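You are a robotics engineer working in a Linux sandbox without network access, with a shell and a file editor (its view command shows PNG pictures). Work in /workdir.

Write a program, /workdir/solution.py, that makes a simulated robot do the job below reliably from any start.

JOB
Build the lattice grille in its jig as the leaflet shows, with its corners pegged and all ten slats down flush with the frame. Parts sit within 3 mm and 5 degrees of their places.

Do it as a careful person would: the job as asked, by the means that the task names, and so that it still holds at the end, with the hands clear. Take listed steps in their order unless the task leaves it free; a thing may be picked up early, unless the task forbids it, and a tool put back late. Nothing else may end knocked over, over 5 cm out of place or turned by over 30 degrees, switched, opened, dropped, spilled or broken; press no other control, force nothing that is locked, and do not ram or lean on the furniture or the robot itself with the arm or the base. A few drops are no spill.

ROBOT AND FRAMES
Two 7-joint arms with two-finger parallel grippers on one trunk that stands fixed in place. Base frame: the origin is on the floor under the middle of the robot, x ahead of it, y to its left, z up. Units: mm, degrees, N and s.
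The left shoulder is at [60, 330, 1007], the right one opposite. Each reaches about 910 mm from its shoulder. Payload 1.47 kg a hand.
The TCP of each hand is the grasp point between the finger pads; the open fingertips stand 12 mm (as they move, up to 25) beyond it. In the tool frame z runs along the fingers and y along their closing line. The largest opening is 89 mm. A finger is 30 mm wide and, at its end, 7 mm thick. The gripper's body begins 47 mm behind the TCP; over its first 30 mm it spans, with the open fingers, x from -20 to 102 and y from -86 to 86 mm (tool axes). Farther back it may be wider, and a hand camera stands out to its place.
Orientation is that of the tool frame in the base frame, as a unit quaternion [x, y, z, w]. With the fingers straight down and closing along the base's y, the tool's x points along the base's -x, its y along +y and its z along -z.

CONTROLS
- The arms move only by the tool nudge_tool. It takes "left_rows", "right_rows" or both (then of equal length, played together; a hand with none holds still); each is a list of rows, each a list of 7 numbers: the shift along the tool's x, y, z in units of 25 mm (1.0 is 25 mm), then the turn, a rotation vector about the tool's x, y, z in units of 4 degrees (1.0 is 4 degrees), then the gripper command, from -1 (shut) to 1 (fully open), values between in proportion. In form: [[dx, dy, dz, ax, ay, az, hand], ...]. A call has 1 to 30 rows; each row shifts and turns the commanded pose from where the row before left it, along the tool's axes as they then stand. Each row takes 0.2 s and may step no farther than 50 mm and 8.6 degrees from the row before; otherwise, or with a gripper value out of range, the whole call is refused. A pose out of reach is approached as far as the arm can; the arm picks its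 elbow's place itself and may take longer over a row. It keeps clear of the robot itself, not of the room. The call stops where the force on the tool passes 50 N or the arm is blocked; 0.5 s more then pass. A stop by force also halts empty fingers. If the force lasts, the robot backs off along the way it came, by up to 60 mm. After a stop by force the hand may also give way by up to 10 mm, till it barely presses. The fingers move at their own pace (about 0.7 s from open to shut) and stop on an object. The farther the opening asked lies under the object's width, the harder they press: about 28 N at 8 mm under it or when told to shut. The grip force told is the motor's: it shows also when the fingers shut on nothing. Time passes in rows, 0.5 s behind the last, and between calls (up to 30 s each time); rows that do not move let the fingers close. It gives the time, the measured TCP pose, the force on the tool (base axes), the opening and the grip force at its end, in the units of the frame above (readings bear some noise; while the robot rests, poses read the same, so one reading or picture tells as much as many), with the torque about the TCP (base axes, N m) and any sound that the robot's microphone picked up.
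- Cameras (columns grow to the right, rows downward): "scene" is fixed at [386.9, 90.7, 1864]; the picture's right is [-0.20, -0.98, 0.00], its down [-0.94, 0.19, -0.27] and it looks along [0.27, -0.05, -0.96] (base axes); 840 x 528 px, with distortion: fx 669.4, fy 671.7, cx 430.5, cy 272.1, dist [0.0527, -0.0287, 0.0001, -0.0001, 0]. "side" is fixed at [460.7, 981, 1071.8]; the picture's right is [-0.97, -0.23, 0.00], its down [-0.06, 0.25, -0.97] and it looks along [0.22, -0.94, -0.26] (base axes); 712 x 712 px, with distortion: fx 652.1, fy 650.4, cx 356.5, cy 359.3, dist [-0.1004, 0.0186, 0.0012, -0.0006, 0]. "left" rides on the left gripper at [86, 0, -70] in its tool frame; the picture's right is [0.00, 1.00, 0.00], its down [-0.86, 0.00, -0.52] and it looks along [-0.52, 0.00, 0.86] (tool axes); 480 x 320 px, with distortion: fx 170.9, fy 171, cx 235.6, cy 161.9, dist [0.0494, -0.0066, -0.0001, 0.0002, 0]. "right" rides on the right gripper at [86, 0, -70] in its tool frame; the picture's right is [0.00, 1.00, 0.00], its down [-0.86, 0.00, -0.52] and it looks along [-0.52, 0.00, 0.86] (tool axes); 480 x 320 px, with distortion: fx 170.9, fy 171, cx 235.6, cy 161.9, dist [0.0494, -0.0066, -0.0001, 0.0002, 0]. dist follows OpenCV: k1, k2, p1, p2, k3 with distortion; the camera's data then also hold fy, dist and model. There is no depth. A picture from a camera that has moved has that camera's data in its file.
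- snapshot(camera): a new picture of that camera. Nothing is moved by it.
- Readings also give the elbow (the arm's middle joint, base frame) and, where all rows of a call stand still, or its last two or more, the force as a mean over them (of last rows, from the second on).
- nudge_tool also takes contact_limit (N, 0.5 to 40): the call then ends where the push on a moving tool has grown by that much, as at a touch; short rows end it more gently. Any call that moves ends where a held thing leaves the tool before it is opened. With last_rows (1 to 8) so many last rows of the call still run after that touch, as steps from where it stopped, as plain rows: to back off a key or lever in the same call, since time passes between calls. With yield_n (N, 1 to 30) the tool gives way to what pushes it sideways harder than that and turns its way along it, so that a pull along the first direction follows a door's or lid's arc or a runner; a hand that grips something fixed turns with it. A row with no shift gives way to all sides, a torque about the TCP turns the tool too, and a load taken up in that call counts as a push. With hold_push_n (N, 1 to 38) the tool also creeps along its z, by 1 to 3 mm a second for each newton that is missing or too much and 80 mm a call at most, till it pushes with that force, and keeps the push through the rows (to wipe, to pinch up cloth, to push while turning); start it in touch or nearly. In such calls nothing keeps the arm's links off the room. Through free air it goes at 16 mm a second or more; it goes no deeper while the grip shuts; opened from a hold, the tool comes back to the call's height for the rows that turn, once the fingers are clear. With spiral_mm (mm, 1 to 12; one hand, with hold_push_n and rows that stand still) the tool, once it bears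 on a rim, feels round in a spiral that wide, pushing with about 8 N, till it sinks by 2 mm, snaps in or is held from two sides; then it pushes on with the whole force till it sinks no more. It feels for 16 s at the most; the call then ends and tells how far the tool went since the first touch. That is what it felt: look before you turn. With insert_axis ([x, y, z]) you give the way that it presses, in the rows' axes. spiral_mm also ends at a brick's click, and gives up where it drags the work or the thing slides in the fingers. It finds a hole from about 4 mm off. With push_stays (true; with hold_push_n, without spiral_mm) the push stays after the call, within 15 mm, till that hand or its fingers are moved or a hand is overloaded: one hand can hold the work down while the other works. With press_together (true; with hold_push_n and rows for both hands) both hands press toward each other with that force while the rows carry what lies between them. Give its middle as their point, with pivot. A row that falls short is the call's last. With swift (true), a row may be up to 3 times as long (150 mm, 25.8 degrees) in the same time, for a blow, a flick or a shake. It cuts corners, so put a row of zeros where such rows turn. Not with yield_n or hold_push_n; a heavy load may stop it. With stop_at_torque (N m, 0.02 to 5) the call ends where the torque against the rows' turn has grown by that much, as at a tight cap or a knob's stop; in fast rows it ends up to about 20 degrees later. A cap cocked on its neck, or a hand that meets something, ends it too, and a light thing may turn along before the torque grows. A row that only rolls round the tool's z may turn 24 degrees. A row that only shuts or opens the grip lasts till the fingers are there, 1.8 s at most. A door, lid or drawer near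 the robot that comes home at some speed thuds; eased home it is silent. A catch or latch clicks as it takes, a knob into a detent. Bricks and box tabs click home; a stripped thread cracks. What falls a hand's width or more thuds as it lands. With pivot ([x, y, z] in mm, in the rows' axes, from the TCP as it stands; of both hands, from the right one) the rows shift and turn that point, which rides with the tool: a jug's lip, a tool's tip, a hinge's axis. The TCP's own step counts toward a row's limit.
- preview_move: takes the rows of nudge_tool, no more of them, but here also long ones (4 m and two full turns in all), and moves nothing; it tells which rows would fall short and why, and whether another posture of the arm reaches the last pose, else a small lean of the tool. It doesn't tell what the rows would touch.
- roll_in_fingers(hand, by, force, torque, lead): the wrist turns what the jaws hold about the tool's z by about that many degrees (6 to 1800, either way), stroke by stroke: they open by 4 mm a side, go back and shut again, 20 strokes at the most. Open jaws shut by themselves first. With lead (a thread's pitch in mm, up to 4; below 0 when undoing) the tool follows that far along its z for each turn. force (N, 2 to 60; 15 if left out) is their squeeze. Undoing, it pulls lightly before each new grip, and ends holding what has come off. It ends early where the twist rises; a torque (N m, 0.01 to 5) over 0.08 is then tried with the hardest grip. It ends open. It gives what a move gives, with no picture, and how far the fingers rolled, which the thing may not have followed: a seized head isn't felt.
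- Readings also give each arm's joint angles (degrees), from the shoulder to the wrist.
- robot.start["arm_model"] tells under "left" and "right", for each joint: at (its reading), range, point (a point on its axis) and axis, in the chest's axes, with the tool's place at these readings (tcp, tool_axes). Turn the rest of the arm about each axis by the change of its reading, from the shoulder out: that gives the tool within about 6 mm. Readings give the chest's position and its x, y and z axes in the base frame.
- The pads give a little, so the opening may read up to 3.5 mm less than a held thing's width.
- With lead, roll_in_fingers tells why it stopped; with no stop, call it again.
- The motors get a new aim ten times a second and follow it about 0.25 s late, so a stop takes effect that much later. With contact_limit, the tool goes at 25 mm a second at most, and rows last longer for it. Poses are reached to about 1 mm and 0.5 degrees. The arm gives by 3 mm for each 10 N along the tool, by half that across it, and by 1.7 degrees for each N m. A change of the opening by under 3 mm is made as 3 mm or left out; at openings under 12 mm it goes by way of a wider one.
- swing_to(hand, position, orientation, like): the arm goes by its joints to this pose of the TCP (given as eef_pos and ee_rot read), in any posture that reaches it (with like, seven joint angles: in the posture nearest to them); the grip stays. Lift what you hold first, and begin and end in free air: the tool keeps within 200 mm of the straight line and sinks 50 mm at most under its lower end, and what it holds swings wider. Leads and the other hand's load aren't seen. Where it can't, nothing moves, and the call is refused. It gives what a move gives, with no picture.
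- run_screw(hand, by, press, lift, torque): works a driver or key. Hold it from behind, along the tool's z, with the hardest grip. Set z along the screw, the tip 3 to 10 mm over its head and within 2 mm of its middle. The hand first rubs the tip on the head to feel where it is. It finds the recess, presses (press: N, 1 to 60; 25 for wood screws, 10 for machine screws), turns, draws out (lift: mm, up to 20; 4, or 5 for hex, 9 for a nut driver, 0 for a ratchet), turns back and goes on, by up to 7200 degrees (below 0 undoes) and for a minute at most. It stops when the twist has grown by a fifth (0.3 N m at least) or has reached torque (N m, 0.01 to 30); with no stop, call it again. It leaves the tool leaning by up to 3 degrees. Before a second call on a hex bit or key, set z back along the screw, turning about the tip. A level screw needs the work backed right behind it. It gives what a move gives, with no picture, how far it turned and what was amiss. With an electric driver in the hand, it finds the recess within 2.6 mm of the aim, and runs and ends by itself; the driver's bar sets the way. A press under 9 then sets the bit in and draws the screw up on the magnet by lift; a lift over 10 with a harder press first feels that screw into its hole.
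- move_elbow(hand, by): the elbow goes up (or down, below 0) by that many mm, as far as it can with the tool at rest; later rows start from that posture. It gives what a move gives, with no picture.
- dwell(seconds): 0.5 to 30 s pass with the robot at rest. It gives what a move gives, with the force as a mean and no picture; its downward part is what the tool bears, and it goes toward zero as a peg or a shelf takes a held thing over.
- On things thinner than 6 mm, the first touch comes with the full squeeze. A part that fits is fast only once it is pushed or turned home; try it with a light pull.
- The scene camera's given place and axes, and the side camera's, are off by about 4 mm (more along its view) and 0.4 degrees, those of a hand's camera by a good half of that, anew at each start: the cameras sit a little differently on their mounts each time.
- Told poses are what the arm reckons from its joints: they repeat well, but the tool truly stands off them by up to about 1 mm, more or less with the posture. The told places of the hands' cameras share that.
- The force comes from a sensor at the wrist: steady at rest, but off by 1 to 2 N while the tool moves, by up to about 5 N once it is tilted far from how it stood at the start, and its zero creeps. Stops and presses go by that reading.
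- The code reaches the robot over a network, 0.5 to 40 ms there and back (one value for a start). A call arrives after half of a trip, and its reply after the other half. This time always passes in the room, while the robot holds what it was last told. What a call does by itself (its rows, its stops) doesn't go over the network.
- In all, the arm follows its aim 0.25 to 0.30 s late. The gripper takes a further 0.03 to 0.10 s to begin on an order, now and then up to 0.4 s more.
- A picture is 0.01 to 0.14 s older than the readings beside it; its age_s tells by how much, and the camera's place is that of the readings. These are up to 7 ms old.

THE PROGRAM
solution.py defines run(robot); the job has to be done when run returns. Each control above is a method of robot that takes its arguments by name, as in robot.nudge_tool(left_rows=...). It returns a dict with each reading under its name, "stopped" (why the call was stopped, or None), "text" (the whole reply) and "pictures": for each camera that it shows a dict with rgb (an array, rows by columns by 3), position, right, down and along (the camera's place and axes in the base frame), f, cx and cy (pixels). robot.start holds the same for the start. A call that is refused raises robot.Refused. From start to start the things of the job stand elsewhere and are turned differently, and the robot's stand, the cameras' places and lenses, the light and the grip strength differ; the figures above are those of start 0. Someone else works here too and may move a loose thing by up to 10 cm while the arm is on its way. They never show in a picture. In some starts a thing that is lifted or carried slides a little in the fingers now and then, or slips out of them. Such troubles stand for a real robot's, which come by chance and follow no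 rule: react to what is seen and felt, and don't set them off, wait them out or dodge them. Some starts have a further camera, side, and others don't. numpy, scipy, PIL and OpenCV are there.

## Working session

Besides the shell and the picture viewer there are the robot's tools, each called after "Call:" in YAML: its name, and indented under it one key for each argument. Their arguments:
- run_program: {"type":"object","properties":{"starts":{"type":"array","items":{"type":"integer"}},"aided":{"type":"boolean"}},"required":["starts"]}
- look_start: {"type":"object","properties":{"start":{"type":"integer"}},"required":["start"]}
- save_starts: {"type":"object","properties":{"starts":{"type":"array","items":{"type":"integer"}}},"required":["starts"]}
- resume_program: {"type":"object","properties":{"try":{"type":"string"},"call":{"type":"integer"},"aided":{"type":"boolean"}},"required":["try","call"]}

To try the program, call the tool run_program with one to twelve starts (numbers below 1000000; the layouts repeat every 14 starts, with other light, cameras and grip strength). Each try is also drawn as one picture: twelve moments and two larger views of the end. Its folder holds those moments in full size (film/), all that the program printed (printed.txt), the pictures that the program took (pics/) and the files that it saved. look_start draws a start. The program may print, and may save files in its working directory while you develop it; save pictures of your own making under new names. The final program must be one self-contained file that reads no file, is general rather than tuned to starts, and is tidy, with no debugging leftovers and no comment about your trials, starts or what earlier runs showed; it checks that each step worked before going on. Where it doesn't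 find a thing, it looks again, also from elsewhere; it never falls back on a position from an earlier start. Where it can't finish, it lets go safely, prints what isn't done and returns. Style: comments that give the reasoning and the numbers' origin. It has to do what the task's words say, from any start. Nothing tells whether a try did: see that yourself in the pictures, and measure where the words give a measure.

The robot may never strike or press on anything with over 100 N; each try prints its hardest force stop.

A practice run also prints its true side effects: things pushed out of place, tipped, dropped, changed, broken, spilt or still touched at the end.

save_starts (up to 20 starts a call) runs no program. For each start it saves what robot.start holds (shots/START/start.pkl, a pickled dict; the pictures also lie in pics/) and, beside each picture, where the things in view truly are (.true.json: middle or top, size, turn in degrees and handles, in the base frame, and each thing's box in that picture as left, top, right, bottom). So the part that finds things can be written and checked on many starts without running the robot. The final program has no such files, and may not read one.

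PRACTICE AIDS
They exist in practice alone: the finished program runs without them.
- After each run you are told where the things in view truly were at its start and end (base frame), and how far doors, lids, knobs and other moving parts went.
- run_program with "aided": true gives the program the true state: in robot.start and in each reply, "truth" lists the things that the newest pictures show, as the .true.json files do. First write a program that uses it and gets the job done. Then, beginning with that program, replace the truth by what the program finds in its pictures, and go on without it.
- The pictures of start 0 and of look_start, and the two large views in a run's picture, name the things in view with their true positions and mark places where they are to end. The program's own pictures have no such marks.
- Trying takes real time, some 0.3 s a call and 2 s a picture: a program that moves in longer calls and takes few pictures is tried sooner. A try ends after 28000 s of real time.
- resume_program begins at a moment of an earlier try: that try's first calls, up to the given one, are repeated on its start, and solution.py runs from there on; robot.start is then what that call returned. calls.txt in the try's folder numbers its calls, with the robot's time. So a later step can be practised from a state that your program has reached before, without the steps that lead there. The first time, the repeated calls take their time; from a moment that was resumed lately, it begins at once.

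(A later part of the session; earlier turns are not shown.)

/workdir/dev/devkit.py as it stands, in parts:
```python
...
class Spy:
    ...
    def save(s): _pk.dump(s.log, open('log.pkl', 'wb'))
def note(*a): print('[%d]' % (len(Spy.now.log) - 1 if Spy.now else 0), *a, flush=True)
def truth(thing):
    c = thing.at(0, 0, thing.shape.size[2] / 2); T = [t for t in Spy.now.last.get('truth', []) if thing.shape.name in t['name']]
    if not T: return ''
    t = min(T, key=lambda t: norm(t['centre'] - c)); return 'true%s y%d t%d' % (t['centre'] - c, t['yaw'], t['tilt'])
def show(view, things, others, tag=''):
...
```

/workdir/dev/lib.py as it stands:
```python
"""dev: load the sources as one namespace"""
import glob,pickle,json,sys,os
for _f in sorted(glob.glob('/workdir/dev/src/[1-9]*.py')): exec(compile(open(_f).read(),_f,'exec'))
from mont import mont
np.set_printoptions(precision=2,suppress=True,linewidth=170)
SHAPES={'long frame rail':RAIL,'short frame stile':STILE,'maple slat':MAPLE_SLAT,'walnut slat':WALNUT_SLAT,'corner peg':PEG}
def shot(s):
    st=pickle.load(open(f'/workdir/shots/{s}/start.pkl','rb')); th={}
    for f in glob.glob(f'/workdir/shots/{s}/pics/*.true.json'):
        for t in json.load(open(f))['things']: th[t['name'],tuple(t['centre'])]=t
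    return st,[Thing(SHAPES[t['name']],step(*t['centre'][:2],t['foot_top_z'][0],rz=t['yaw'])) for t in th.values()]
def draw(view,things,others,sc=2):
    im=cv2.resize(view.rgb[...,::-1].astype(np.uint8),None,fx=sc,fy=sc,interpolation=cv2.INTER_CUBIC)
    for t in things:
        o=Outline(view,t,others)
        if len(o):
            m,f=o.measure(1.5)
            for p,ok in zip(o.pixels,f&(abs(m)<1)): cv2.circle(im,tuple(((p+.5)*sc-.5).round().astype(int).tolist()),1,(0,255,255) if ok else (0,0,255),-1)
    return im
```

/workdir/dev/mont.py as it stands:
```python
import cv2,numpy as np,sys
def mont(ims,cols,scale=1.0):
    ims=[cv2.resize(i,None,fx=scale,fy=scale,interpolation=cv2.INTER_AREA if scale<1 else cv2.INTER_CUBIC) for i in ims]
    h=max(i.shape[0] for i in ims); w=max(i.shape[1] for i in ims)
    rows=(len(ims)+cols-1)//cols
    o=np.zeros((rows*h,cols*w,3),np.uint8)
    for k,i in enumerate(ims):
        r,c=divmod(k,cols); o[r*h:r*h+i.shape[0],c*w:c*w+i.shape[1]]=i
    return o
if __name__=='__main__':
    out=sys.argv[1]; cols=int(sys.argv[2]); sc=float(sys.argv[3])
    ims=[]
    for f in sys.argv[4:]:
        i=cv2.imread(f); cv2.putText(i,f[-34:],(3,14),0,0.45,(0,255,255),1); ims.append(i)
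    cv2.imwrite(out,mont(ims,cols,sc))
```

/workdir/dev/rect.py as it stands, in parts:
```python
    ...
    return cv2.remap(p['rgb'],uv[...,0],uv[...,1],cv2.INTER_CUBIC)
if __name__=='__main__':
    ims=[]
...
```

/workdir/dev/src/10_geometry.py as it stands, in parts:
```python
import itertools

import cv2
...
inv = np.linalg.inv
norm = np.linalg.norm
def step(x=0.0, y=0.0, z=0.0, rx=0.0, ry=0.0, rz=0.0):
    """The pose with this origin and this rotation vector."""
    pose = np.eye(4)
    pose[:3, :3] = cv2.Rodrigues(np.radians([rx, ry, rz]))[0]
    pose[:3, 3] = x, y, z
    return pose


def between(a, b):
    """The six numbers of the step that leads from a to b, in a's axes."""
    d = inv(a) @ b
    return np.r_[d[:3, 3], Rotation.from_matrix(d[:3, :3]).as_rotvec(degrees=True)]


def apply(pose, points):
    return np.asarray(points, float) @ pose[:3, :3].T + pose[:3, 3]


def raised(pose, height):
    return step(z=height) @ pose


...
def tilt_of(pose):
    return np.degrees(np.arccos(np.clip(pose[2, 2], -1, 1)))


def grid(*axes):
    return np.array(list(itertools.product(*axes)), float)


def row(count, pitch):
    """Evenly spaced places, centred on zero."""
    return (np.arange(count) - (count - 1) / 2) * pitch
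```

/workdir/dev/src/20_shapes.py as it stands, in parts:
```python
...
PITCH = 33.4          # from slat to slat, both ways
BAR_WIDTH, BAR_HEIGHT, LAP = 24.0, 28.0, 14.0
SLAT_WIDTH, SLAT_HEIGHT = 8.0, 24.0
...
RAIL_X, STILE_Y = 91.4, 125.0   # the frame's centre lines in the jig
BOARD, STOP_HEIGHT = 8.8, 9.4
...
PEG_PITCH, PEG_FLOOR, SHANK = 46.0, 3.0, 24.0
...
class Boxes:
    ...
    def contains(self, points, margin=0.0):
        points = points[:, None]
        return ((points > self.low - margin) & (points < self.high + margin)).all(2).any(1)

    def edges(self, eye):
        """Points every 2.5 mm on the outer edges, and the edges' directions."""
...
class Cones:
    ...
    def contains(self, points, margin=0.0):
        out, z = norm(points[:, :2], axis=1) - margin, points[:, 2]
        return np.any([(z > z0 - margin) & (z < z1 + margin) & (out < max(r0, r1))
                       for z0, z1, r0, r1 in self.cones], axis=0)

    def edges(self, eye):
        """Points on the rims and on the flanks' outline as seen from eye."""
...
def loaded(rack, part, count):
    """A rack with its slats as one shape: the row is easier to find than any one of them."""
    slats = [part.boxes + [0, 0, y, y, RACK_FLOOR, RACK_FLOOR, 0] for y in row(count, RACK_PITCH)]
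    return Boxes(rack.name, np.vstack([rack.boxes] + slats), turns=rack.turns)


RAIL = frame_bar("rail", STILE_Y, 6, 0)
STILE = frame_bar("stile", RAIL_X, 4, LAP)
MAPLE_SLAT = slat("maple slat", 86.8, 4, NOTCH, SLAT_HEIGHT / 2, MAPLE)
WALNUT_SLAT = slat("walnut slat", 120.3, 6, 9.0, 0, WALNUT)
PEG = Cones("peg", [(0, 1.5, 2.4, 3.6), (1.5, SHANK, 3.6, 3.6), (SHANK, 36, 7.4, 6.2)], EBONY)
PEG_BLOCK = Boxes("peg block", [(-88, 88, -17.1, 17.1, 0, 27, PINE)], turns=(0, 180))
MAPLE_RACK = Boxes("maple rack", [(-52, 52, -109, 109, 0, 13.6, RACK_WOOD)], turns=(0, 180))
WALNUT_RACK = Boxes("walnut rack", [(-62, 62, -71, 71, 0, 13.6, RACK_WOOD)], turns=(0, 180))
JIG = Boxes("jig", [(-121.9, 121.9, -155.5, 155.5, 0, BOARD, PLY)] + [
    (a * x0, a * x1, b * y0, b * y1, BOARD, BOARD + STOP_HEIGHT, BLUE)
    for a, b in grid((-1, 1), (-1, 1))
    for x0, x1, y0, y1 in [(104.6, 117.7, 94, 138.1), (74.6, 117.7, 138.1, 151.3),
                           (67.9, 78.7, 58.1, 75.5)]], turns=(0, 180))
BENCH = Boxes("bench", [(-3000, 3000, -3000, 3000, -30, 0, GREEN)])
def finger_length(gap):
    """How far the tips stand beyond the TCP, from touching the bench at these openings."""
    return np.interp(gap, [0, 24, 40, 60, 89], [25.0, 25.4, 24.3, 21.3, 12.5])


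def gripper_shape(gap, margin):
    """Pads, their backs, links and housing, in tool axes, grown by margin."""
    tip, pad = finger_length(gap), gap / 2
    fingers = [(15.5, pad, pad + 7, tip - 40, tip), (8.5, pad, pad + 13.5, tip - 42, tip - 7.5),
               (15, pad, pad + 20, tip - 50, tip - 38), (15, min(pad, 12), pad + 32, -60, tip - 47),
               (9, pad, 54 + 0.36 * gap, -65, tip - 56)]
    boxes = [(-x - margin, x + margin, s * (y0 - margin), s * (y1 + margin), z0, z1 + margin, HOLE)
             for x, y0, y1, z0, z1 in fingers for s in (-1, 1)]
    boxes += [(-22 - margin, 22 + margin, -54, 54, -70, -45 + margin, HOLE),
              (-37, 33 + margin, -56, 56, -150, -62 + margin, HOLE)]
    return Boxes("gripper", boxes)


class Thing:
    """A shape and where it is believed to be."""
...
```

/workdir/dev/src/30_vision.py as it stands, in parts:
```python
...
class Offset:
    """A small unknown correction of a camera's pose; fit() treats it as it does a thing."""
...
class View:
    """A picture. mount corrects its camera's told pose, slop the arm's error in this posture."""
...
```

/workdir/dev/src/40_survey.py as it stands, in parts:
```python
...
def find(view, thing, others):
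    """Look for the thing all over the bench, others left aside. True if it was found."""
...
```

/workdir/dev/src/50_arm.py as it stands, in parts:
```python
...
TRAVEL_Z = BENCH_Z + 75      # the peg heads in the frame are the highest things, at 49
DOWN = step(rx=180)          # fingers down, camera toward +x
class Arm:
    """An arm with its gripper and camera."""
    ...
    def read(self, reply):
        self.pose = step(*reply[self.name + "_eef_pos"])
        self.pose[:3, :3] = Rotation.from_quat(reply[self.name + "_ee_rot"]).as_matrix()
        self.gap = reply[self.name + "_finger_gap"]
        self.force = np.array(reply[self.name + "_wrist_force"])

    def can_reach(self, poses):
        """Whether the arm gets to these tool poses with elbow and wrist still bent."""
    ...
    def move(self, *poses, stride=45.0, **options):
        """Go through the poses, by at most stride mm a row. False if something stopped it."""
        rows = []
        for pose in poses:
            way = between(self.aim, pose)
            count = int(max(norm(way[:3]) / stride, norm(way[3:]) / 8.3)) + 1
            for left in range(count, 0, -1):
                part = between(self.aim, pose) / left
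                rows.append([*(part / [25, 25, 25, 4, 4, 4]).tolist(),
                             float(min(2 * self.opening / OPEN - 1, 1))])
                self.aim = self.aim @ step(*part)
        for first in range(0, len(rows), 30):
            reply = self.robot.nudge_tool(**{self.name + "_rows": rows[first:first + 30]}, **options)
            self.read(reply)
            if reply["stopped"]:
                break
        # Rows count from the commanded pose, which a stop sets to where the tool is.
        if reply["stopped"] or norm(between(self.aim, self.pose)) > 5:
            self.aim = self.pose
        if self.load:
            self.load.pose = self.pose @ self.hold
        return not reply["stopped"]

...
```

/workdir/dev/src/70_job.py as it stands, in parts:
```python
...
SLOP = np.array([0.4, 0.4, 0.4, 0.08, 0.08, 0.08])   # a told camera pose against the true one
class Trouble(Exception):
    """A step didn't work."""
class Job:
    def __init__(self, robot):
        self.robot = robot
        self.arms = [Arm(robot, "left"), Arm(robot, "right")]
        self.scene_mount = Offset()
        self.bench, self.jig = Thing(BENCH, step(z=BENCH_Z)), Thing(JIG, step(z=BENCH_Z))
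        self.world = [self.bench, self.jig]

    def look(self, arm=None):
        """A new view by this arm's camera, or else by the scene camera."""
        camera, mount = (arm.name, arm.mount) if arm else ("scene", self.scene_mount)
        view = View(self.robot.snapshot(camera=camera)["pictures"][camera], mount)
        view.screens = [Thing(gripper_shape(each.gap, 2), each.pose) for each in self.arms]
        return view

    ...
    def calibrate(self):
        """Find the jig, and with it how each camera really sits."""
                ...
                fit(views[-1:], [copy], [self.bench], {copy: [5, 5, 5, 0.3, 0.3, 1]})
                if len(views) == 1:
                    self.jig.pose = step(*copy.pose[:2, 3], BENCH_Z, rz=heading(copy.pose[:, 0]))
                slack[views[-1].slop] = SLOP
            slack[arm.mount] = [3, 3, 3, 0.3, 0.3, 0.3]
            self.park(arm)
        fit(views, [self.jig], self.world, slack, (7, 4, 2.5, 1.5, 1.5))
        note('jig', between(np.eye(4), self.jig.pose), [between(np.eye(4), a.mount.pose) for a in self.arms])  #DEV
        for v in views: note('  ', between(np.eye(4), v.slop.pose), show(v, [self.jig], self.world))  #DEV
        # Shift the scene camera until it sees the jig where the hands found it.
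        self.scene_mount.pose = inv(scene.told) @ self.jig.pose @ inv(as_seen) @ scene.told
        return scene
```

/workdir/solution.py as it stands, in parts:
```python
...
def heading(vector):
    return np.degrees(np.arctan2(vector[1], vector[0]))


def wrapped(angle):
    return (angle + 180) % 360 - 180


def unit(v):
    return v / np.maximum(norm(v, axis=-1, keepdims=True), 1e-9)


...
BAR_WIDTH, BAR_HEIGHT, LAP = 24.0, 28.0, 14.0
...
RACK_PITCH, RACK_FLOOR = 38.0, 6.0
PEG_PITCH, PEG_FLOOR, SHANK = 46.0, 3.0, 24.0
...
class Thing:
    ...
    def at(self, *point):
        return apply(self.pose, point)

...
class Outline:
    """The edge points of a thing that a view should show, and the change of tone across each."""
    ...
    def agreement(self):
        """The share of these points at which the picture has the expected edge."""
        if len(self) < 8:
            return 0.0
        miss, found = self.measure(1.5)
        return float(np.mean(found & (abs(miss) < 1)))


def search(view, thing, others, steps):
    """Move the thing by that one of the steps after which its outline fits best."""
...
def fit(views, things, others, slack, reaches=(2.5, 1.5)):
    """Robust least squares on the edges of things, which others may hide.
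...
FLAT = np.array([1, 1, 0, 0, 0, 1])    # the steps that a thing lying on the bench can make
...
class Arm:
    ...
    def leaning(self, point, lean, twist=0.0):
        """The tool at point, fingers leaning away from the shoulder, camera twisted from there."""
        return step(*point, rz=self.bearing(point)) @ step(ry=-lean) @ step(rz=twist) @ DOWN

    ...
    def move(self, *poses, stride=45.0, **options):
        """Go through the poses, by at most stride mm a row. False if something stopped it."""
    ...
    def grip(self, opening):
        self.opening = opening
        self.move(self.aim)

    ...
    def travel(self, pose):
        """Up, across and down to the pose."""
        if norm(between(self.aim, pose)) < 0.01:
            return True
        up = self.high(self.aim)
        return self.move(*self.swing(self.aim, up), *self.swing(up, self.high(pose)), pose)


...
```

Call:
resume_program:
  try: "006_start0"
  call: 26

```text
start 0: the program ran to its end; ended at 372 s after 182 calls; force stops 0; side effects: none; picture: runs/008_start0/film.png
truly, at the start (base frame, mm): long frame rail middle [684.0, 205.0, 754.0], turned 2.0 degrees; short frame stile middle [800.0, -324.0, 754.0], turned -95.0 degrees; long frame rail middle [676.0, 285.0, 754.0], turned -14.0 degrees; short frame stile middle [888.0, -194.0, 754.0], turned -102.0 degrees; maple slat middle [541.0, -259.0, 758.0], turned -86.0 degrees; maple slat middle [579.0, -256.0, 758.0], turned -86.0 degrees; maple slat middle [617.0, -254.0, 758.0], turned -86.0 degrees; maple slat middle [655.0, -251.0, 758.0], turned -86.0 degrees; maple slat middle [692.0, -248.0, 758.0], turned -86.0 degrees; maple slat middle [730.0, -246.0, 758.0], turned -86.0 degrees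; walnut slat middle [689.0, 482.0, 758.0], turned 6.0 degrees; walnut slat middle [694.0, 444.0, 758.0], turned 6.0 degrees; walnut slat middle [698.0, 406.0, 758.0], turned 6.0 degrees; walnut slat middle [702.0, 369.0, 758.0], turned 6.0 degrees; corner peg middle [578.0, 40.0, 761.0], turned -93.0 degrees; corner peg middle [576.0, -6.0, 761.0], turned -93.0 degrees
truly, at the end (base frame, mm): long frame rail middle [684.0, 205.0, 754.0], turned 2.0 degrees; short frame stile middle [800.0, -324.0, 754.0], turned -95.0 degrees; long frame rail middle [676.0, 285.0, 754.0], turned -14.0 degrees; short frame stile middle [888.0, -194.0, 754.0], turned -102.0 degrees; maple slat middle [541.0, -259.0, 758.0], turned -86.0 degrees; maple slat middle [579.0, -256.0, 758.0], turned -86.0 degrees; maple slat middle [617.0, -254.0, 758.0], turned -86.0 degrees; maple slat middle [655.0, -251.0, 758.0], turned -86.0 degrees; maple slat middle [692.0, -248.0, 758.0], turned -86.0 degrees; maple slat middle [730.0, -246.0, 758.0], turned -86.0 degrees; walnut slat middle [689.0, 482.0, 758.0], turned 6.0 degrees; walnut slat middle [694.0, 444.0, 758.0], turned 6.0 degrees; walnut slat middle [698.0, 406.0, 758.0], turned 6.0 degrees; walnut slat middle [702.0, 369.0, 758.0], turned 6.0 degrees; corner peg middle [578.0, 40.0, 761.0], turned -93.0 degrees; corner peg middle [576.0, -6.0, 761.0], turned -93.0 degrees
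[11] A [0.  0.5 0.5]
[21] B [ 2.6 -0.9 -0.8]
[31] C [-0.5  0.1  0.9]
[41] D [0.3 0.7 0.2]
[51] E [ 2.1 -3.  -0.5]
[61] F [-2.4 -0.1  0.8]
[71] G [-0.2  0.4  0.1]
[81] H [0.2 0.  0.1]
[91] I [0. 0. 0.]
[102] A [-0.2  0.1 -0.5]
[112] B [-0.1  0.1  0.2]
[122] C [-0.2 -0.6  0.3]
[132] D [ 0.2  0.1 -0.1]
[142] E [-0.2  0.5  0.3]
[152] F [-0.2 -0.2 -0.2]
[162] G [ 0.3  0.2 -0.1]
[172] H [ 0.  -0.2 -0.3]
[182] I [0. 0. 0.]
[182] cpu 1 time 372.2
```

```bash
cd /workdir/dev; cat > t4.py <<'E'
from lib import *
L=pickle.load(open(f'/workdir/runs/006_start0/log.pkl','rb'))
def hyp(name):
    def f(v):
        r=Rotation.from_rotvec(v,degrees=True)
        if name=='none': return r
        if name=='deg.1': return Rotation.from_rotvec(np.round(v,1),degrees=True)
        if name=='deg.01': return Rotation.from_rotvec(np.round(v,2),degrees=True)
        if name=='rad.001': return Rotation.from_rotvec(np.round(np.radians(v),3))
        if name=='quat3': return Rotation.from_quat(np.round(r.as_quat(),3))
        if name=='euler.1': return Rotation.from_euler('xyz',np.round(r.as_euler('xyz',degrees=True),1),degrees=True)
    return f
for name in 'none','deg.1','rad.001','quat3','euler.1':
    f=hyp(name); R=np.eye(3); last=None; E=[]
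    M=step(0,0,0,-24.38,-24.38,87.58)[:3,:3]
    for n,k,r in L:
        if n=='nudge_tool' and 'left_rows' in k:
            for w in k['left_rows']: R=R@f(np.array(w[3:6])*4).as_matrix()
        if n=='snapshot' and k['camera']=='left':
            T=View(r['pictures']['left'],None).told[:3,:3]@M.T
            if last is not None and Rotation.from_matrix(R).magnitude()>1e-3: E.append(Rotation.from_matrix((last@R).T@T).as_rotvec(degrees=True))
            last=T; R=np.eye(3)
    print(name,np.sqrt(np.mean(np.square(E),0)))
    if name=='none': print(np.array(E).T)
E
python t4.py
```

```text
none [0.18 0.2  0.12]
[[-0.27  0.25 -0.1  -0.14 -0.04  0.    0.17  0.05 -0.16  0.11 -0.32]
 [-0.13 -0.03  0.06 -0.02  0.14 -0.18  0.24 -0.28  0.4  -0.22 -0.07]
 [ 0.09 -0.07  0.13  0.05  0.06 -0.    0.1  -0.27  0.17  0.04  0.07]]
deg.1 [0.23 0.21 0.33]
rad.001 [0.18 0.21 0.12]
quat3 [0.21 0.22 0.36]
euler.1 [0.23 0.2  0.36]
```

```bash
cd /workdir/dev; python - <<'E'
p='src/50_arm.py'; s=open(p).read()
s=s.replace('''                part = between(self.aim, pose) / left
''','''                part = between(self.aim, pose) / left
                part[:3] = part[:3].round(1)      # as the robot rounds them
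''')
open(p,'w').write(s)
p='src/10_geometry.py'; s=open(p).read()
s=s.replace('import itertools\n','import functools\nimport itertools\n')
open(p,'w').write(s)
p='src/20_shapes.py'; s=open(p).read()
s=s.replace('def gripper_shape(','@functools.cache\ndef gripper_shape(')
open(p,'w').write(s)
E
cat > src/60_plan.py <<'E'

# ---------------------------------------------------------------------------
# Where each part goes and how to hold it on the way
# ---------------------------------------------------------------------------

# opening: of the fingers on their way down; bite: how far they reach under the
# part's top; rims: heights over its seat at which it has to thread into
# something; play: the room it has there from side to side.
Handling = collections.namedtuple("Handling", "opening bite rims play")
HANDLING = {RAIL: Handling(38, 18, [STOP_HEIGHT], 1.9),
            STILE: Handling(38, 18, [LAP], 1.5),
            PEG: Handling(28, 10.5, [SHANK], 1.0),
            MAPLE_SLAT: Handling(19, 13, [SLAT_HEIGHT], 0.8),
            WALNUT_SLAT: Handling(19, 12, [SLAT_HEIGHT, SLAT_HEIGHT / 2], 0.8)}

# The leaflet's steps 2 to 6, as poses in the jig. The far rail comes first
# because it changes grip on the board, which then is still empty.
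FLUSH = BOARD + BAR_HEIGHT
SEATS = ([(RAIL, step(s * RAIL_X, 0, BOARD, rz=90 * s)) for s in (1, -1)]
         + [(STILE, step(0, s * STILE_Y, BOARD, rz=90 + 90 * s)) for s in (1, -1)]
         + [(PEG, step(x, y, FLUSH - SHANK)) for x, y in grid((RAIL_X, -RAIL_X), row(2, 2 * STILE_Y))]
         + [(MAPLE_SLAT, step(0, y, FLUSH - SLAT_HEIGHT)) for y in row(6, -PITCH)]
         + [(WALNUT_SLAT, step(x, 0, FLUSH - SLAT_HEIGHT, rz=90)) for x in row(4, PITCH)])
# Places on the jig's board that both arms reach, to change grip or hand.
STOPOVERS = [step(x, y, BOARD, rz=turn) for x, y, turn in grid([-36], (-12, 12), (-90, 90))]


@functools.cache
def grasps(shape):
    """Tool poses in the frame of a standing part, and how little each is liked.

    The far half of the jig is beyond an upright hand. Pitch, a lean in the
    pads' own plane, costs nothing. Roll, a lean across it, only works on the
    wide frame bars, where friction holds the pads on two edges.
    """
    width, tip, poses, costs = shape.size[1], finger_length(0), [], []
    if shape is PEG:
        choices = grid([0], range(0, 360, 30), range(0, 41, 5), [0])
    else:
        rolls = range(-15, 16, 3) if shape in (RAIL, STILE) else [0]
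        choices = grid(row(5 if shape.size[0] > 220 else 3, PITCH), (0, 180), range(0, 46, 5), rolls)
    for offset, turn, pitch, roll in choices:
        pose = step(rz=turn) @ step(rx=roll) @ step(ry=-pitch) @ DOWN
        # The pads' corners are rounded by 4 mm; a pitched pad holds near its lower one.
        lowest = apply(pose, grid(row(2, 23), row(2, width), [tip - 4]))[:, 2].min() - 4
        x, y, _ = apply(pose, (-9 * min(pitch / 25, 1), 0, tip - 7))
        poses.append(step(offset - x, -y, shape.size[2] - HANDLING[shape].bite - lowest) @ pose)
        costs.append(abs(roll) + abs(pitch - 10) / 10 + (offset / 30) ** 2)
    return np.array(poses), np.array(costs)


def collides(thing, others, margin):
    points = apply(thing.pose, thing.shape.edges(np.zeros(3))[0])
    points = points[points[:, 2] < TRAVEL_Z]
    return any(other.shape.contains(apply(inv(other.pose), points), margin).any()
               for other in others)


def tilts(shape):
    """Sideways leans, least first, with which a part can still be started in its seat."""
    return [0] if shape is PEG else sorted(range(-10, 11), key=abs)


Carry = collections.namedtuple("Carry", "cost arm grasp goal")


def best_carry(arms, thing, goal, others):
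    """The best way to take the thing to the goal in one grip, or None."""
    poses, costs = grasps(thing.shape)
    hand, options = gripper_shape(HANDLING[thing.shape].opening, 0), []
    for arm in arms:
        takes = arm.can_reach(thing.pose @ poses) & arm.can_reach(raised(thing.pose, 30) @ poses)
        for turn in thing.shape.turns:
            end, left = goal @ step(rz=turn), takes.copy()
            for tilt in tilts(thing.shape):
                tools = end @ step(rx=tilt) @ poses
                puts = left & arm.can_reach(tools) & arm.can_reach(raised(tools, 30))
                options += [Carry(costs[i] + 2 * abs(tilt), arm, poses[i], end)
                            for i in np.flatnonzero(puts)]
                left &= ~puts
    options.sort(key=lambda option: option.cost)
    return next((option for option in options[:300]
                 if not collides(Thing(hand, thing.pose @ option.grasp), others, -0.5)), None)


def best_start(arms, thing, goal, others):
    """The first carry of the best way to the goal, with a stopover if that is better."""
    options = [best_carry(arms, thing, goal, others)]
    if thing.shape in (RAIL, STILE):
        jig = next(other for other in others if other.shape is JIG)
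        for place in STOPOVERS:
            waiting = Thing(thing.shape, jig.pose @ place)
            first = best_carry(arms, thing, waiting.pose, others)
            second = first and best_carry(arms, waiting, goal, others)
            if second and not collides(Thing(thing.shape, raised(waiting.pose, 6)), others, 5):
                options.append(first._replace(cost=first.cost / 2 + second.cost + 6))
    return min(filter(None, options), key=lambda option: option.cost, default=None)

E
sed -i 's/^import functools/import collections\nimport functools/' src/10_geometry.py
cat > t5.py <<'E'
from lib import *
import time
class R: pass
def describe(c,shape):
    if not c: return 'NONE'
    g=c.grasp; flip=g[0,0]<0; M=(step(rz=180*flip)@g@inv(DOWN))[:3,:3]; roll,mp,_=Rotation.from_matrix(M).as_euler('XYZ',degrees=True)
    t=next(t for t in tilts(shape) if c.arm.can_reach(c.goal@step(rx=t)@g) and c.arm.can_reach(raised(c.goal@step(rx=t)@g,30)))
    if shape is PEG: return '%s p%.0f'%(c.arm.name[0],180-tilt_of(g))
    return '%s s%.0f p%.0f'%(c.arm.name[0],g[0,3]/33.4,-mp)+(' r%.0f'%roll if abs(roll)>1 else '')+(' T%d'%t if t else '')
def worlds():
    if os.path.exists('worlds.pkl'): return pickle.load(open('worlds.pkl','rb'))
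    W={}
    for s in range(14):
        st,th=shot(s); v=View(st['pictures']['scene'],Offset()); w=[Thing(BENCH,step(z=740))]; d=[]
        for shape in JIG,loaded(MAPLE_RACK,MAPLE_SLAT,6),loaded(WALNUT_RACK,WALNUT_SLAT,4),PEG_BLOCK:
            t=Thing(shape,step(z=740)); find(v,t,w); w.append(t)
            if 'rack' in shape.name: d.append(np.mean([q.pose[:2,3] for q in th if q.shape.name[:3]==shape.name[:3]],0)-t.pose[:2,3])
        W[s]=[step(*np.mean(d,0))@t.pose for t in w[1:]]
    pickle.dump(W,open('worlds.pkl','wb')); return W
def layout(s):
    st,th=shot(s); r=R(); r.start=st; arms=[Arm(r,'left'),Arm(r,'right')]
    P=worlds()[s]; jig=Thing(JIG,step(*P[0][:3,3]))
    world=[Thing(BENCH,step(z=740)),jig]+[Thing(a,b) for a,b in zip((MAPLE_RACK,WALNUT_RACK,PEG_BLOCK),P[1:])]
    loose=[t for t in th if t.shape is not PEG]+[Thing(PEG,P[3]@step(x,0,3)) for x in row(4,46)]
    return arms,jig,world+loose,loose
if __name__=='__main__':
  for s in range(14):
    arms,jig,world,loose=layout(s); line='%2d x%d'%(s,jig.pose[0,3]); t0=time.process_time()
    for shape,seat in SEATS:
        goal=jig.pose@seat; line+=' |'
        for k in range(40):
            O=[(best_start(arms,t,goal,[o for o in world if o is not t]),t) for t in loose if t.shape is shape]
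            ok=[o for o in O if o[0]]
            if not ok:
                t=min((o[1] for o in O),key=lambda t:t.pose[0,3])
                if shape is STILE: t.pose=t.pose@step(y=-10); line+='<'; continue
                line+='NONE'; break
            c,t=min(ok,key=lambda o:o[0].cost); line+=describe(c,shape); t.pose=c.goal
            if norm((c.goal-goal)[:3,3])<1: break
            line+=' > '
        loose.remove(t)
    print(line.replace(' s-0','').replace(' s0',''),'%.0fs'%(time.process_time()-t0))
E
python t5.py
```

```text
 0 x734 |r s-2 p35 r-15 T-2 |l p10 |r p10 r-6 > l p5 |<<<r s1 p15 r-15 > l p30 |r p25 |l p20 |l p10 |l p10 |l p15 |r p20 |r p15 |r p10 |r p10 |r p10 |l p10 |l p10 |l s-1 p20 |l s-1 p20 T7 2s
 1 x735 |l p5 > l s1 p30 r15 T-2 |l p10 |r p10 r-6 > l p5 |<<<r p5 r-15 > l p30 |r p25 |l p20 |l p10 |l p10 |l p10 |l p20 |r p15 |r p10 |r p10 |r p10 |l p10 |l p10 |l s-1 p20 |l s-2 p20 T6 2s
 2 x734 |l p5 > l s2 p30 r15 |l p10 |r p10 r-9 > l p5 |<<r s-1 p45 r15 > r p10 |r p25 |l p20 |l p10 |l p10 |l p20 |r p20 |r p15 |r p10 |r p10 |r p10 |l p10 |l p10 |l p20 T2 |l s-2 p15 T7 2s
 3 x734 |l p5 > l s2 p25 r15 |l p10 |r p10 r12 > l p5 |<<<<r p10 r15 |r p25 |l p20 |l p10 |l p10 |l p15 |r p20 |r p15 |r p10 |r p10 |r p10 |l p10 |l p10 |l s-1 p20 |l s-2 p15 T6 2s
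 4 x735 |l p5 > l s2 p30 r15 |l p10 |r p10 r-9 > l p5 |<<<<<<r s1 p15 r-15 > l p30 |r p25 |l p20 |l p10 |l p10 |l p25 |r p20 |r p15 |r p10 |r p10 |r p10 |l p10 |l p10 |l s-1 p20 |l s-1 p20 T7 3s
 5 x734 |l p5 > l s2 p25 r15 |l p10 |r p20 r3 > l p10 |<<<<<<<r s-1 p15 r15 > l p30 |r p25 |l p20 |l p10 |l p10 |l p15 |l p20 |r p15 |r p10 |r p10 |r p10 |l p10 |l p10 |l s-1 p15 T1 |l s-2 p15 T6 3s
 6 x734 |l p5 > l s2 p30 r15 |l p10 |r p10 r12 > l p5 |<<<<r p10 r-15 > l p30 |r p25 |l p20 |l p10 |l p10 |l p25 |r p20 |r p15 |r p10 |r p10 |r p10 |l p10 |l p10 |l s-1 p20 |l s-1 p20 T7 3s
 7 x733 |l p5 > l s2 p25 r15 |l p10 |r p10 r-6 > l p5 |<r s-1 p10 r15 > l p30 |r p25 |l p20 |l p10 |l p10 |l p25 |r p20 |r p15 |r p10 |r p10 |r p10 |l p10 |l p10 |l s-1 p20 |l s-2 p20 T5 2s
 8 x732 |l p5 > l s1 p35 r15 T-1 |l p10 |r p15 r6 > l p10 |<<r p10 r-15 > l p25 |r p25 |l p20 |l p10 |l p10 |l p20 |r p20 |r p15 |r p10 |r p10 |r p10 |l p10 |l p10 |l p25 |l s-1 p20 T7 2s
 9 x735 |l p5 > l s2 p30 r15 |l p10 |r p10 r-9 > l p5 |<<<<<<r p10 r15 |r p25 |l p20 |l p10 |l p10 |r p30 |r p20 |r p15 |r p10 |r p10 |r p10 |l p10 |l p10 |l p20 T2 |l s-2 p15 T7 3s
10 x734 |l p5 > l s2 p25 r15 |l p10 |r p10 r-6 > l p5 |<<r p10 r15 |r p25 |l p20 |l p10 |l p10 |l p20 |r p20 |r p15 |r p10 |r p10 |r p10 |l p10 |l p10 |l s-1 p20 |l s-2 p15 T6 2s
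11 x736 |l p5 > l s1 p35 r15 T-2 |l p10 |r p10 r-6 > l p5 |<<r p10 r-15 > l p30 |r p25 |l p20 |l p10 |l p10 |l p20 |r p20 |r p15 |r p10 |r p10 |r p10 |l p10 |l p10 |l s-1 p20 T1 |l s-1 p20 T8 2s
12 x734 |l p5 > l s2 p30 r15 |l p10 |r p10 r-6 > l p5 |<<<<r p40 r15 > r p10 |r p25 |l p20 |l p10 |l p10 |l p20 |r p20 |r p15 |r p10 |r p10 |r p10 |l p10 |l p10 |l s-1 p20 |l s-1 p20 T7 3s
13 x734 |l p5 > l s2 p30 r15 |l p10 |r p20 r6 > l p10 |<r s-1 p35 r15 > r p10 |r p25 |l p20 |l p10 |l p10 |r p30 |r p20 |r p15 |r p10 |r p10 |r p10 |l p10 |l p10 |l s-1 p20 |l s-1 p20 T7 2s
```

```bash
cd /workdir/dev; python - <<'E'
p='src/70_job.py'; s=open(p).read()
s=s.replace('''        self.world = [self.bench, self.jig]
''','''        self.world = [self.bench, self.jig]
        self.loose = []       # parts still to be built in
        self.built = {}       # the others, each with the pose that the leaflet gives it

    def besides(self, thing):
        return [other for other in self.world if other is not thing]
''')
s=s.replace("gripper_shape(each.gap, 2)","gripper_shape(round(each.gap), 2)")
s=s.replace("""        for v in views: note('  ', between(np.eye(4), v.slop.pose), show(v, [self.jig], self.world))  #DEV\n""","")
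s+='''    def survey(self, scene):
        """Find every part. Each thing found is left aside in the search for the next."""
        def found(shape):
            thing = Thing(shape, self.bench.pose)
            if not find(scene, thing, self.world):
                raise Trouble(f"a {shape.name} is not in sight")
            return thing.pose

        def add(shape, *poses):
            things = [Thing(shape, pose) for pose in poses]
            self.world += things
            self.loose += things if shape in HANDLING else []

        for rack, part, count in (MAPLE_RACK, MAPLE_SLAT, 6), (WALNUT_RACK, WALNUT_SLAT, 4):
            pose = found(loaded(rack, part, count))
            add(rack, pose)
            add(part, *(pose @ step(0, y, RACK_FLOOR) for y in row(count, RACK_PITCH)))
        for shape in RAIL, RAIL, PEG_BLOCK, STILE, STILE:
            pose = found(shape)
            add(shape, pose)
            if shape is PEG_BLOCK:
                add(PEG, *(pose @ step(x, 0, PEG_FLOOR) for x in row(4, PEG_PITCH)))

    def settle(self):
        """The arms sway by some tenths of a millimetre for a second after a move."""
        reply = self.robot.dwell(seconds=0.8)
        for arm in self.arms:
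            arm.read(reply)

    def sight(self, arm, thing, spread):
        """Measure a standing part with the hand's camera, up to spread mm from where it was."""
        self.settle()
        view, before = self.look(arm), thing.pose
        shifts, turning = np.arange(-spread, spread + 1, 1.5), thing.shape is not PEG
        search(view, thing, self.world, grid(shifts, shifts, [0], [0], [0], row(7 if turning else 1, 0.6)))
        fit([view], [thing], self.world, {thing: [3, 3, 0.2, 0, 0, 2 * turning]}, (3, 1.5, 1.5))
        note('sight', thing.shape.name, between(before, thing.pose), show(view, [thing], self.world), truth(thing))  #DEV
        if Outline(view, thing, self.world).agreement() < 0.4:
            raise Trouble(f"the {thing.shape.name} is not where it was")

    def pick(self, arm, thing, grasp):
        handling = HANDLING[thing.shape]
        arm.opening = handling.opening
        arm.travel(raised(thing.pose @ grasp, 50))
        self.sight(arm, thing, 12)
        arm.move(raised(thing.pose @ grasp, handling.bite + 5))
        self.sight(arm, thing, 3)
        if not arm.move(raised(thing.pose @ grasp, handling.bite + 2), thing.pose @ grasp,
                        stride=4, contact_limit=6):
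            raise Trouble("the fingers met something")
        arm.grip(0)
        note('  gap', arm.gap, arm.force)  #DEV
        arm.load, arm.hold = thing, inv(arm.pose) @ thing.pose
        arm.move(raised(arm.aim, 32), stride=8)
        self.watch(arm)

    def watch(self, arm, *helpers):
        """Measure how the load lies in the fingers, and with helpers also how the frame lies."""
        self.settle()
        views, thing = [self.look(each) for each in (arm, *helpers)], arm.load
        before = thing.pose = arm.pose @ arm.hold
        if helpers:
            frame = [part for part in self.built if part.shape in (RAIL, STILE)]
            fit(views, frame + [self.jig], self.world,
                {view.slop: SLOP for view in views} | {part: 0.2 * FLAT for part in frame})
        slack = {PEG: [2, 2, 2, 4, 4, 0], RAIL: [3, 3, 3, 8, 3, 1], STILE: [3, 3, 3, 8, 3, 1]}.get(thing.shape, [2, 1, 2, 0.2, 3, 0.5])
        fit(views, [thing], self.world, {thing: slack}, (6, 4, 2.5, 1.5))
        arm.hold = inv(arm.pose) @ thing.pose
        note('  held', between(before, thing.pose), *[show(v, [thing, self.jig, *self.built], self.world) for v in views])  #DEV

    def carried_by_frame(self, shape, nominal):
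        """The seat as it really lies: its ends go with the rails or stiles that carry them."""
        ends = apply(nominal, [(x, 0, 0) for x in row(2, shape.size[0] - 8)])
        shifts = []
        for end in ends:
            moved = [apply(part.pose @ inv(pose), end) - end for part, pose in self.built.items()
                     if part.shape in (RAIL, STILE) and part.shape is not shape
                     and abs(apply(inv(pose), end)[1]) < BAR_WIDTH / 2]
            shifts.append(np.mean(moved or [np.zeros(3)], axis=0))
        turn = wrapped(heading(np.diff(ends + shifts, axis=0)[0]) - heading(nominal[:, 0]))
        return step(*np.mean(shifts, axis=0)[:2]) @ nominal @ step(rz=turn * (shape is not PEG))

    def other(self, arm):
        return self.arms[arm is self.arms[0]]

    def stand_by(self, arm):
        arm.travel(arm.leaning(np.array([560, 400 * arm.side, 930]), 0, -60 * arm.side))

    def seat(self, arm, nominal):
        thing, helper = arm.load, self.other(arm)
        shape, handling = thing.shape, HANDLING[thing.shape]
        rim = handling.rims[0]
        tilt = next((t for t in tilts(shape) if arm.can_reach(
            raised(nominal, rim + 5) @ step(rx=t) @ inv(arm.hold))), None)
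        note('seat', shape.name, arm.name, 'tilt', tilt)  #DEV

        def tool(height, x=0, y=0):
            goal = self.carried_by_frame(shape, nominal)
            return goal @ step(x, y, height) @ step(rx=tilt) @ inv(arm.hold)

        def error():
            return between(self.carried_by_frame(shape, nominal), thing.pose)

        arm.travel(tool(rim + 12))
        helper.travel(step(*self.jig.at(-160, 130 * helper.side, 105)) @ step(ry=-15)
                      @ step(rz=-90 * helper.side) @ step(ry=-30) @ DOWN)
        self.watch(arm, helper)
        arm.move(tool(rim + 3))
        self.watch(arm, helper)
        note('  above', error())  #DEV
        for rim in handling.rims:
            arm.move(tool(rim + 3), stride=2, contact_limit=5)
            for attempt in range(5):
                free = arm.move(tool(rim - 3), stride=2, contact_limit=4)
                self.watch(arm, helper)
                note('  dipped', error(), arm.force)  #DEV
                if error()[2] + abs(np.radians(error()[4])) * shape.size[0] / 2 < rim - 1.2:
                    break
                arm.move(tool(rim + 3))
            if tilt:
                break
        else:
            arm.move(raised(arm.aim, -error()[2] - 1), stride=3, contact_limit=5)
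            self.watch(arm, helper)
            note('  down', error(), arm.force)  #DEV
        arm.load = None
        arm.grip(handling.opening)
        arm.move(raised(arm.aim, 30), stride=10)
        self.settle()
        views = [self.look(arm), self.look(helper)]
        thing.pose = self.carried_by_frame(shape, nominal)
        fit(views, [self.jig, *self.built], self.world, {view.slop: SLOP for view in views})
        fit(views, [thing], self.world, {thing: [1, 1, 2, 1, 1, 0.5 * (shape is not PEG)]}, (4, 2.5, 1.5))
        note('  placed', error(), *[show(v, [thing], self.world) for v in views], truth(thing))  #DEV
        self.built[thing] = nominal
        self.loose.remove(thing)
        self.stand_by(helper)

    def set_down(self, arm, goal):
        thing = arm.load
        tilt = next((t for t in tilts(thing.shape) if arm.can_reach(goal @ step(rx=t) @ inv(arm.hold))), 0)
        tool = goal @ step(rx=tilt) @ inv(arm.hold)
        arm.travel(raised(tool, 12))
        arm.move(raised(tool, -2), stride=3, contact_limit=4)
        arm.load, thing.pose = None, goal
        arm.grip(HANDLING[thing.shape].opening)
        arm.move(raised(arm.aim, 30), stride=10)

    def drag(self, thing):
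        """Hook shut fingers behind a bar that is out of reach and draw it nearer."""
        arm = min(self.arms, key=lambda arm: norm(thing.at(0, 0, 0) - arm.shoulder))
        out = thing.at(0, 0, 0) - arm.shoulder
        bar = thing.pose @ step(rz=180 * (out @ thing.pose[:3, 1] < 0))
        way = (norm(out[:2]) - 762) / abs(unit(out[:2]) @ bar[:2, 1])
        hooks = []
        for roll, pitch in grid(range(20, 60, 3), (0, -7, 7, -14, 14, -21, 21)):
            pose = step(rx=roll) @ step(ry=-pitch) @ DOWN
            tips = apply(pose, grid(row(2, 30), row(2, 14), [finger_length(0)]))
            low = tips[tips[:, 2] < tips[:, 2].min() + 0.1].mean(0)
            hooks.append(bar @ step(*[0, BAR_WIDTH / 2 + 7, BAR_HEIGHT - 5] - low) @ pose)
        hook = inv(thing.pose) @ next(h for h in hooks if arm.can_reach(raised(h, 10)))
        note('drag', way, 180 - tilt_of(hook))  #DEV
        arm.opening = 0
        arm.travel(raised(thing.pose @ hook, 30))
        self.sight(arm, thing, 12)
        arm.move(raised(thing.pose @ hook, 10))
        arm.move(thing.pose @ hook, stride=3, contact_limit=5)
        start = arm.aim
        arm.move(step(*-way * bar[:3, 1]) @ start, stride=5, contact_limit=8)
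        thing.pose = step(*(arm.aim - start)[:2, 3]) @ thing.pose
        arm.move(step(*2 * bar[:3, 1]) @ arm.aim, raised(arm.aim, 40))

    def build_in(self, shape, seat):
        goal = self.jig.pose @ seat
        for _ in range(6):
            parts = [part for part in self.loose if part.shape is shape]
            plans = [(best_start(self.arms, part, goal, self.besides(part)), part) for part in parts]
            carry, thing = min(plans, key=lambda plan: plan[0].cost if plan[0] else np.inf)
            if not carry:
                self.drag(thing)
                continue
            self.stand_by(self.other(carry.arm))
            self.pick(carry.arm, thing, carry.grasp)
            if norm((carry.goal - goal)[:3, 3]) < 1:
                return self.seat(carry.arm, carry.goal)
            self.set_down(carry.arm, carry.goal)


def run(robot):
    job = Job(robot)
    if not restore(job):  #DEV
        job.survey(job.calibrate())
    for shape, seat in SEATS[len(job.built):UPTO]:
        checkpoint(job)  #DEV
        job.build_in(shape, seat)
    checkpoint(job)  #DEV
'''
open(p,'w').write(s)
p='src/60_plan.py'; s=open(p).read()
open(p,'w').write(s)
E
cat >> devkit.py <<'E'
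_SH = {s.name: s for s in (RAIL, STILE, PEG, MAPLE_SLAT, WALNUT_SLAT, JIG, BENCH, PEG_BLOCK, MAPLE_RACK, WALNUT_RACK)}
RESUME, UPTO = None, 99
def state(job): return dict(world=[(t.shape.name, t.pose, t in job.loose, job.built.get(t)) for t in job.world], mounts=[m.pose for m in (job.scene_mount, job.arms[0].mount, job.arms[1].mount)], aims=[(a.aim, a.opening) for a in job.arms])
def checkpoint(job):
    n = len(Spy.now.log) - 1 + (RESUME[1] if RESUME else 0); _pk.dump(state(job), open('cp%d.pkl' % n, 'wb')); note('== checkpoint', n, 'built', len(job.built))
def restore(job, f=None):
    if not RESUME and not f: return False
    d = _pk.load(open(f or '/workdir/runs/%s/cp%d.pkl' % RESUME, 'rb')); job.world = []
    for name, pose, loose, built in d['world']:
        t = Thing(_SH[name], pose); job.world.append(t)
        if loose: job.loose.append(t)
        if built is not None: job.built[t] = built
    job.bench, job.jig = job.world[:2]
    for m, p in zip((job.scene_mount, job.arms[0].mount, job.arms[1].mount), d['mounts']): m.pose = p
    for a, (p, o) in zip(job.arms, d['aims']): a.aim, a.opening = p, o
    return True
E
cat > build.py <<'E'
"""build.py [experiment.py] [NAME=value] | final"""
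import glob,sys,re
src=''.join(open(f).read() for f in sorted(glob.glob('/workdir/dev/src/[1-9]*.py')))
if sys.argv[1:]==['final']:
    src=''.join(l for l in src.splitlines(True) if '#DEV' not in l).rstrip()+'\n'
else:
    src+=open('/workdir/dev/devkit.py').read()
    for f in sys.argv[1:]: src+=f+'\n' if '=' in f else open(f).read()
    src+='''
_run = run
def run(robot):
    spy = Spy(robot)
    try: _run(spy)
    except Exception:
        import traceback; note(traceback.format_exc()); raise
    finally: spy.save(); note('cpu %.0f' % _tm.process_time(), 'time', spy.last['time'])
'''
compile(src,'s','exec'); open('/workdir/solution.py','w').write(src); print(len(src.splitlines()),'lines')
E
sed -i "s/^def note(\*a): print(\(.*\), flush=True)/def note(*a): print(\1, file=open('notes.txt', 'a') if Spy.now else None)/" devkit.py; grep -n "def note" devkit.py
python build.py UPTO=8
```

```text
15:def note(*a): print('[%d]' % (len(Spy.now.log) - 1 if Spy.now else 0), *a, file=open('notes.txt', 'a') if Spy.now else None)
1094 lines
```

Call:
run_program:
  starts: [0]
  aided: true

```text
start 0: the program crashed; ended at 92 s after 37 calls; force stops 0; side effects: grille rail is still touched; picture: runs/009_start0/film.png
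truly, at the start (base frame, mm): long frame rail middle [684.0, 205.0, 754.0], turned 2.0 degrees; short frame stile middle [800.0, -324.0, 754.0], turned -95.0 degrees; long frame rail middle [676.0, 285.0, 754.0], turned -14.0 degrees; short frame stile middle [888.0, -194.0, 754.0], turned -102.0 degrees; maple slat middle [541.0, -259.0, 758.0], turned -86.0 degrees; maple slat middle [579.0, -256.0, 758.0], turned -86.0 degrees; maple slat middle [617.0, -254.0, 758.0], turned -86.0 degrees; maple slat middle [655.0, -251.0, 758.0], turned -86.0 degrees; maple slat middle [692.0, -248.0, 758.0], turned -86.0 degrees; maple slat middle [730.0, -246.0, 758.0], turned -86.0 degrees; walnut slat middle [689.0, 482.0, 758.0], turned 6.0 degrees; walnut slat middle [694.0, 444.0, 758.0], turned 6.0 degrees; walnut slat middle [698.0, 406.0, 758.0], turned 6.0 degrees; walnut slat middle [702.0, 369.0, 758.0], turned 6.0 degrees; corner peg middle [578.0, 40.0, 761.0], turned -93.0 degrees; corner peg middle [576.0, -6.0, 761.0], turned -93.0 degrees
truly, at the end (base frame, mm): long frame rail middle [684.0, 204.0, 785.0], turned 2.0 degrees; short frame stile middle [800.0, -324.0, 754.0], turned -95.0 degrees; long frame rail middle [676.0, 285.0, 754.0], turned -14.0 degrees; short frame stile middle [888.0, -194.0, 754.0], turned -102.0 degrees; maple slat middle [541.0, -259.0, 758.0], turned -86.0 degrees; maple slat middle [579.0, -256.0, 758.0], turned -86.0 degrees; maple slat middle [617.0, -254.0, 758.0], turned -86.0 degrees; maple slat middle [655.0, -251.0, 758.0], turned -86.0 degrees; maple slat middle [692.0, -248.0, 758.0], turned -86.0 degrees; maple slat middle [730.0, -246.0, 758.0], turned -86.0 degrees; walnut slat middle [689.0, 482.0,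 758.0], turned 6.0 degrees; walnut slat middle [694.0, 444.0, 758.0], turned 6.0 degrees; walnut slat middle [698.0, 406.0, 758.0], turned 6.0 degrees; walnut slat middle [702.0, 369.0, 758.0], turned 6.0 degrees; corner peg middle [578.0, 40.0, 761.0], turned -93.0 degrees; corner peg middle [576.0, -6.0, 761.0], turned -93.0 degrees
AttributeError: 'NoneType' object has no attribute 'radians'

The above exception was the direct cause of the following exception:

Traceback (most recent call last):
  File "solution.py", line 1091, in run
    try: _run(spy)
         ~~~~^^^^^
  File "solution.py", line 1033, in run
    job.build_in(shape, seat)
    ~~~~~~~~~~~~^^^^^^^^^^^^^
  File "solution.py", line 1023, in build_in
    return self.seat(carry.arm, carry.goal)
           ~~~~~~~~~^^^^^^^^^^^^^^^^^^^^^^^
  File "solution.py", line 942, in seat
    arm.travel(tool(rim + 12))
               ~~~~^^^^^^^^^^
  File "solution.py", line 937, in tool
    return goal @ step(x, y, height) @ step(rx=tilt) @ inv(arm.hold)
                                       ~~~~^^^^^^^^^
  File "solution.py", line 21, in step
    pose[:3, :3] = cv2.Rodrigues(np.radians([rx, ry, rz]))[0]
                                 ~~~~~~~~~~^^^^^^^^^^^^^^
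TypeError: loop of ufunc does not support argument 0 of type NoneType which has no callable radians method
```

```bash
cd /workdir; cat > dev/n.sh <<'E'
#!/bin/bash
# print the notes of a run, compactly
d=$(ls -d /workdir/runs/${1:-}* | tail -1); sed -E 's/ +/ /g; s/\[ /[/g; s/ \]/]/g; s/([ [\/-])0\./\1./g' $d/notes.txt
E
chmod +x dev/n.sh; dev/n.sh
```

```text
[25] jig [734.86 20.08 738.64 -. . -.08] [array([.59, -.69, -.9 , -.05, -.01, .25]), array([1.44, 2.53, .97, .03, -.07, -.08])]
[25] == checkpoint 25 built 0
[29] sight rail [-.45 .73 -.27 . . .24] #1 194/.94/.11 true[.58 -1.68 .27] y2 t0
[32] sight rail [.2 -.27 -.31 . . .03] #2 185/.98/.14 true[.37 -1.42 .58] y2 t0
[34] gap 23.9 [.3 -.2 3.6]
[37] held [.35 -1.58 1.16 -9.92 -.27 -.11] #3 96/.95/.16
[37] seat rail right tilt None
[37] AttributeError: 'NoneType' object has no attribute 'radians'

The above exception was the direct cause of the following exception:

Traceback (most recent call last):
 File "solution.py", line 1091, in run
 try: _run(spy)
 ~~~~^^^^^
 File "solution.py", line 1033, in run
 job.build_in(shape, seat)
 ~~~~~~~~~~~~^^^^^^^^^^^^^
 File "solution.py", line 1023, in build_in
 return self.seat(carry.arm, carry.goal)
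 ~~~~~~~~~^^^^^^^^^^^^^^^^^^^^^^^
 File "solution.py", line 942, in seat
 arm.travel(tool(rim + 12))
 ~~~~^^^^^^^^^^
 File "solution.py", line 937, in tool
 return goal @ step(x, y, height) @ step(rx=tilt) @ inv(arm.hold)
 ~~~~^^^^^^^^^
 File "solution.py", line 21, in step
 pose[:3, :3] = cv2.Rodrigues(np.radians([rx, ry, rz]))[0]
 ~~~~~~~~~~^^^^^^^^^^^^^^
TypeError: loop of ufunc does not support argument 0 of type NoneType which has no callable radians method

[37] cpu 12 time 91.5
```

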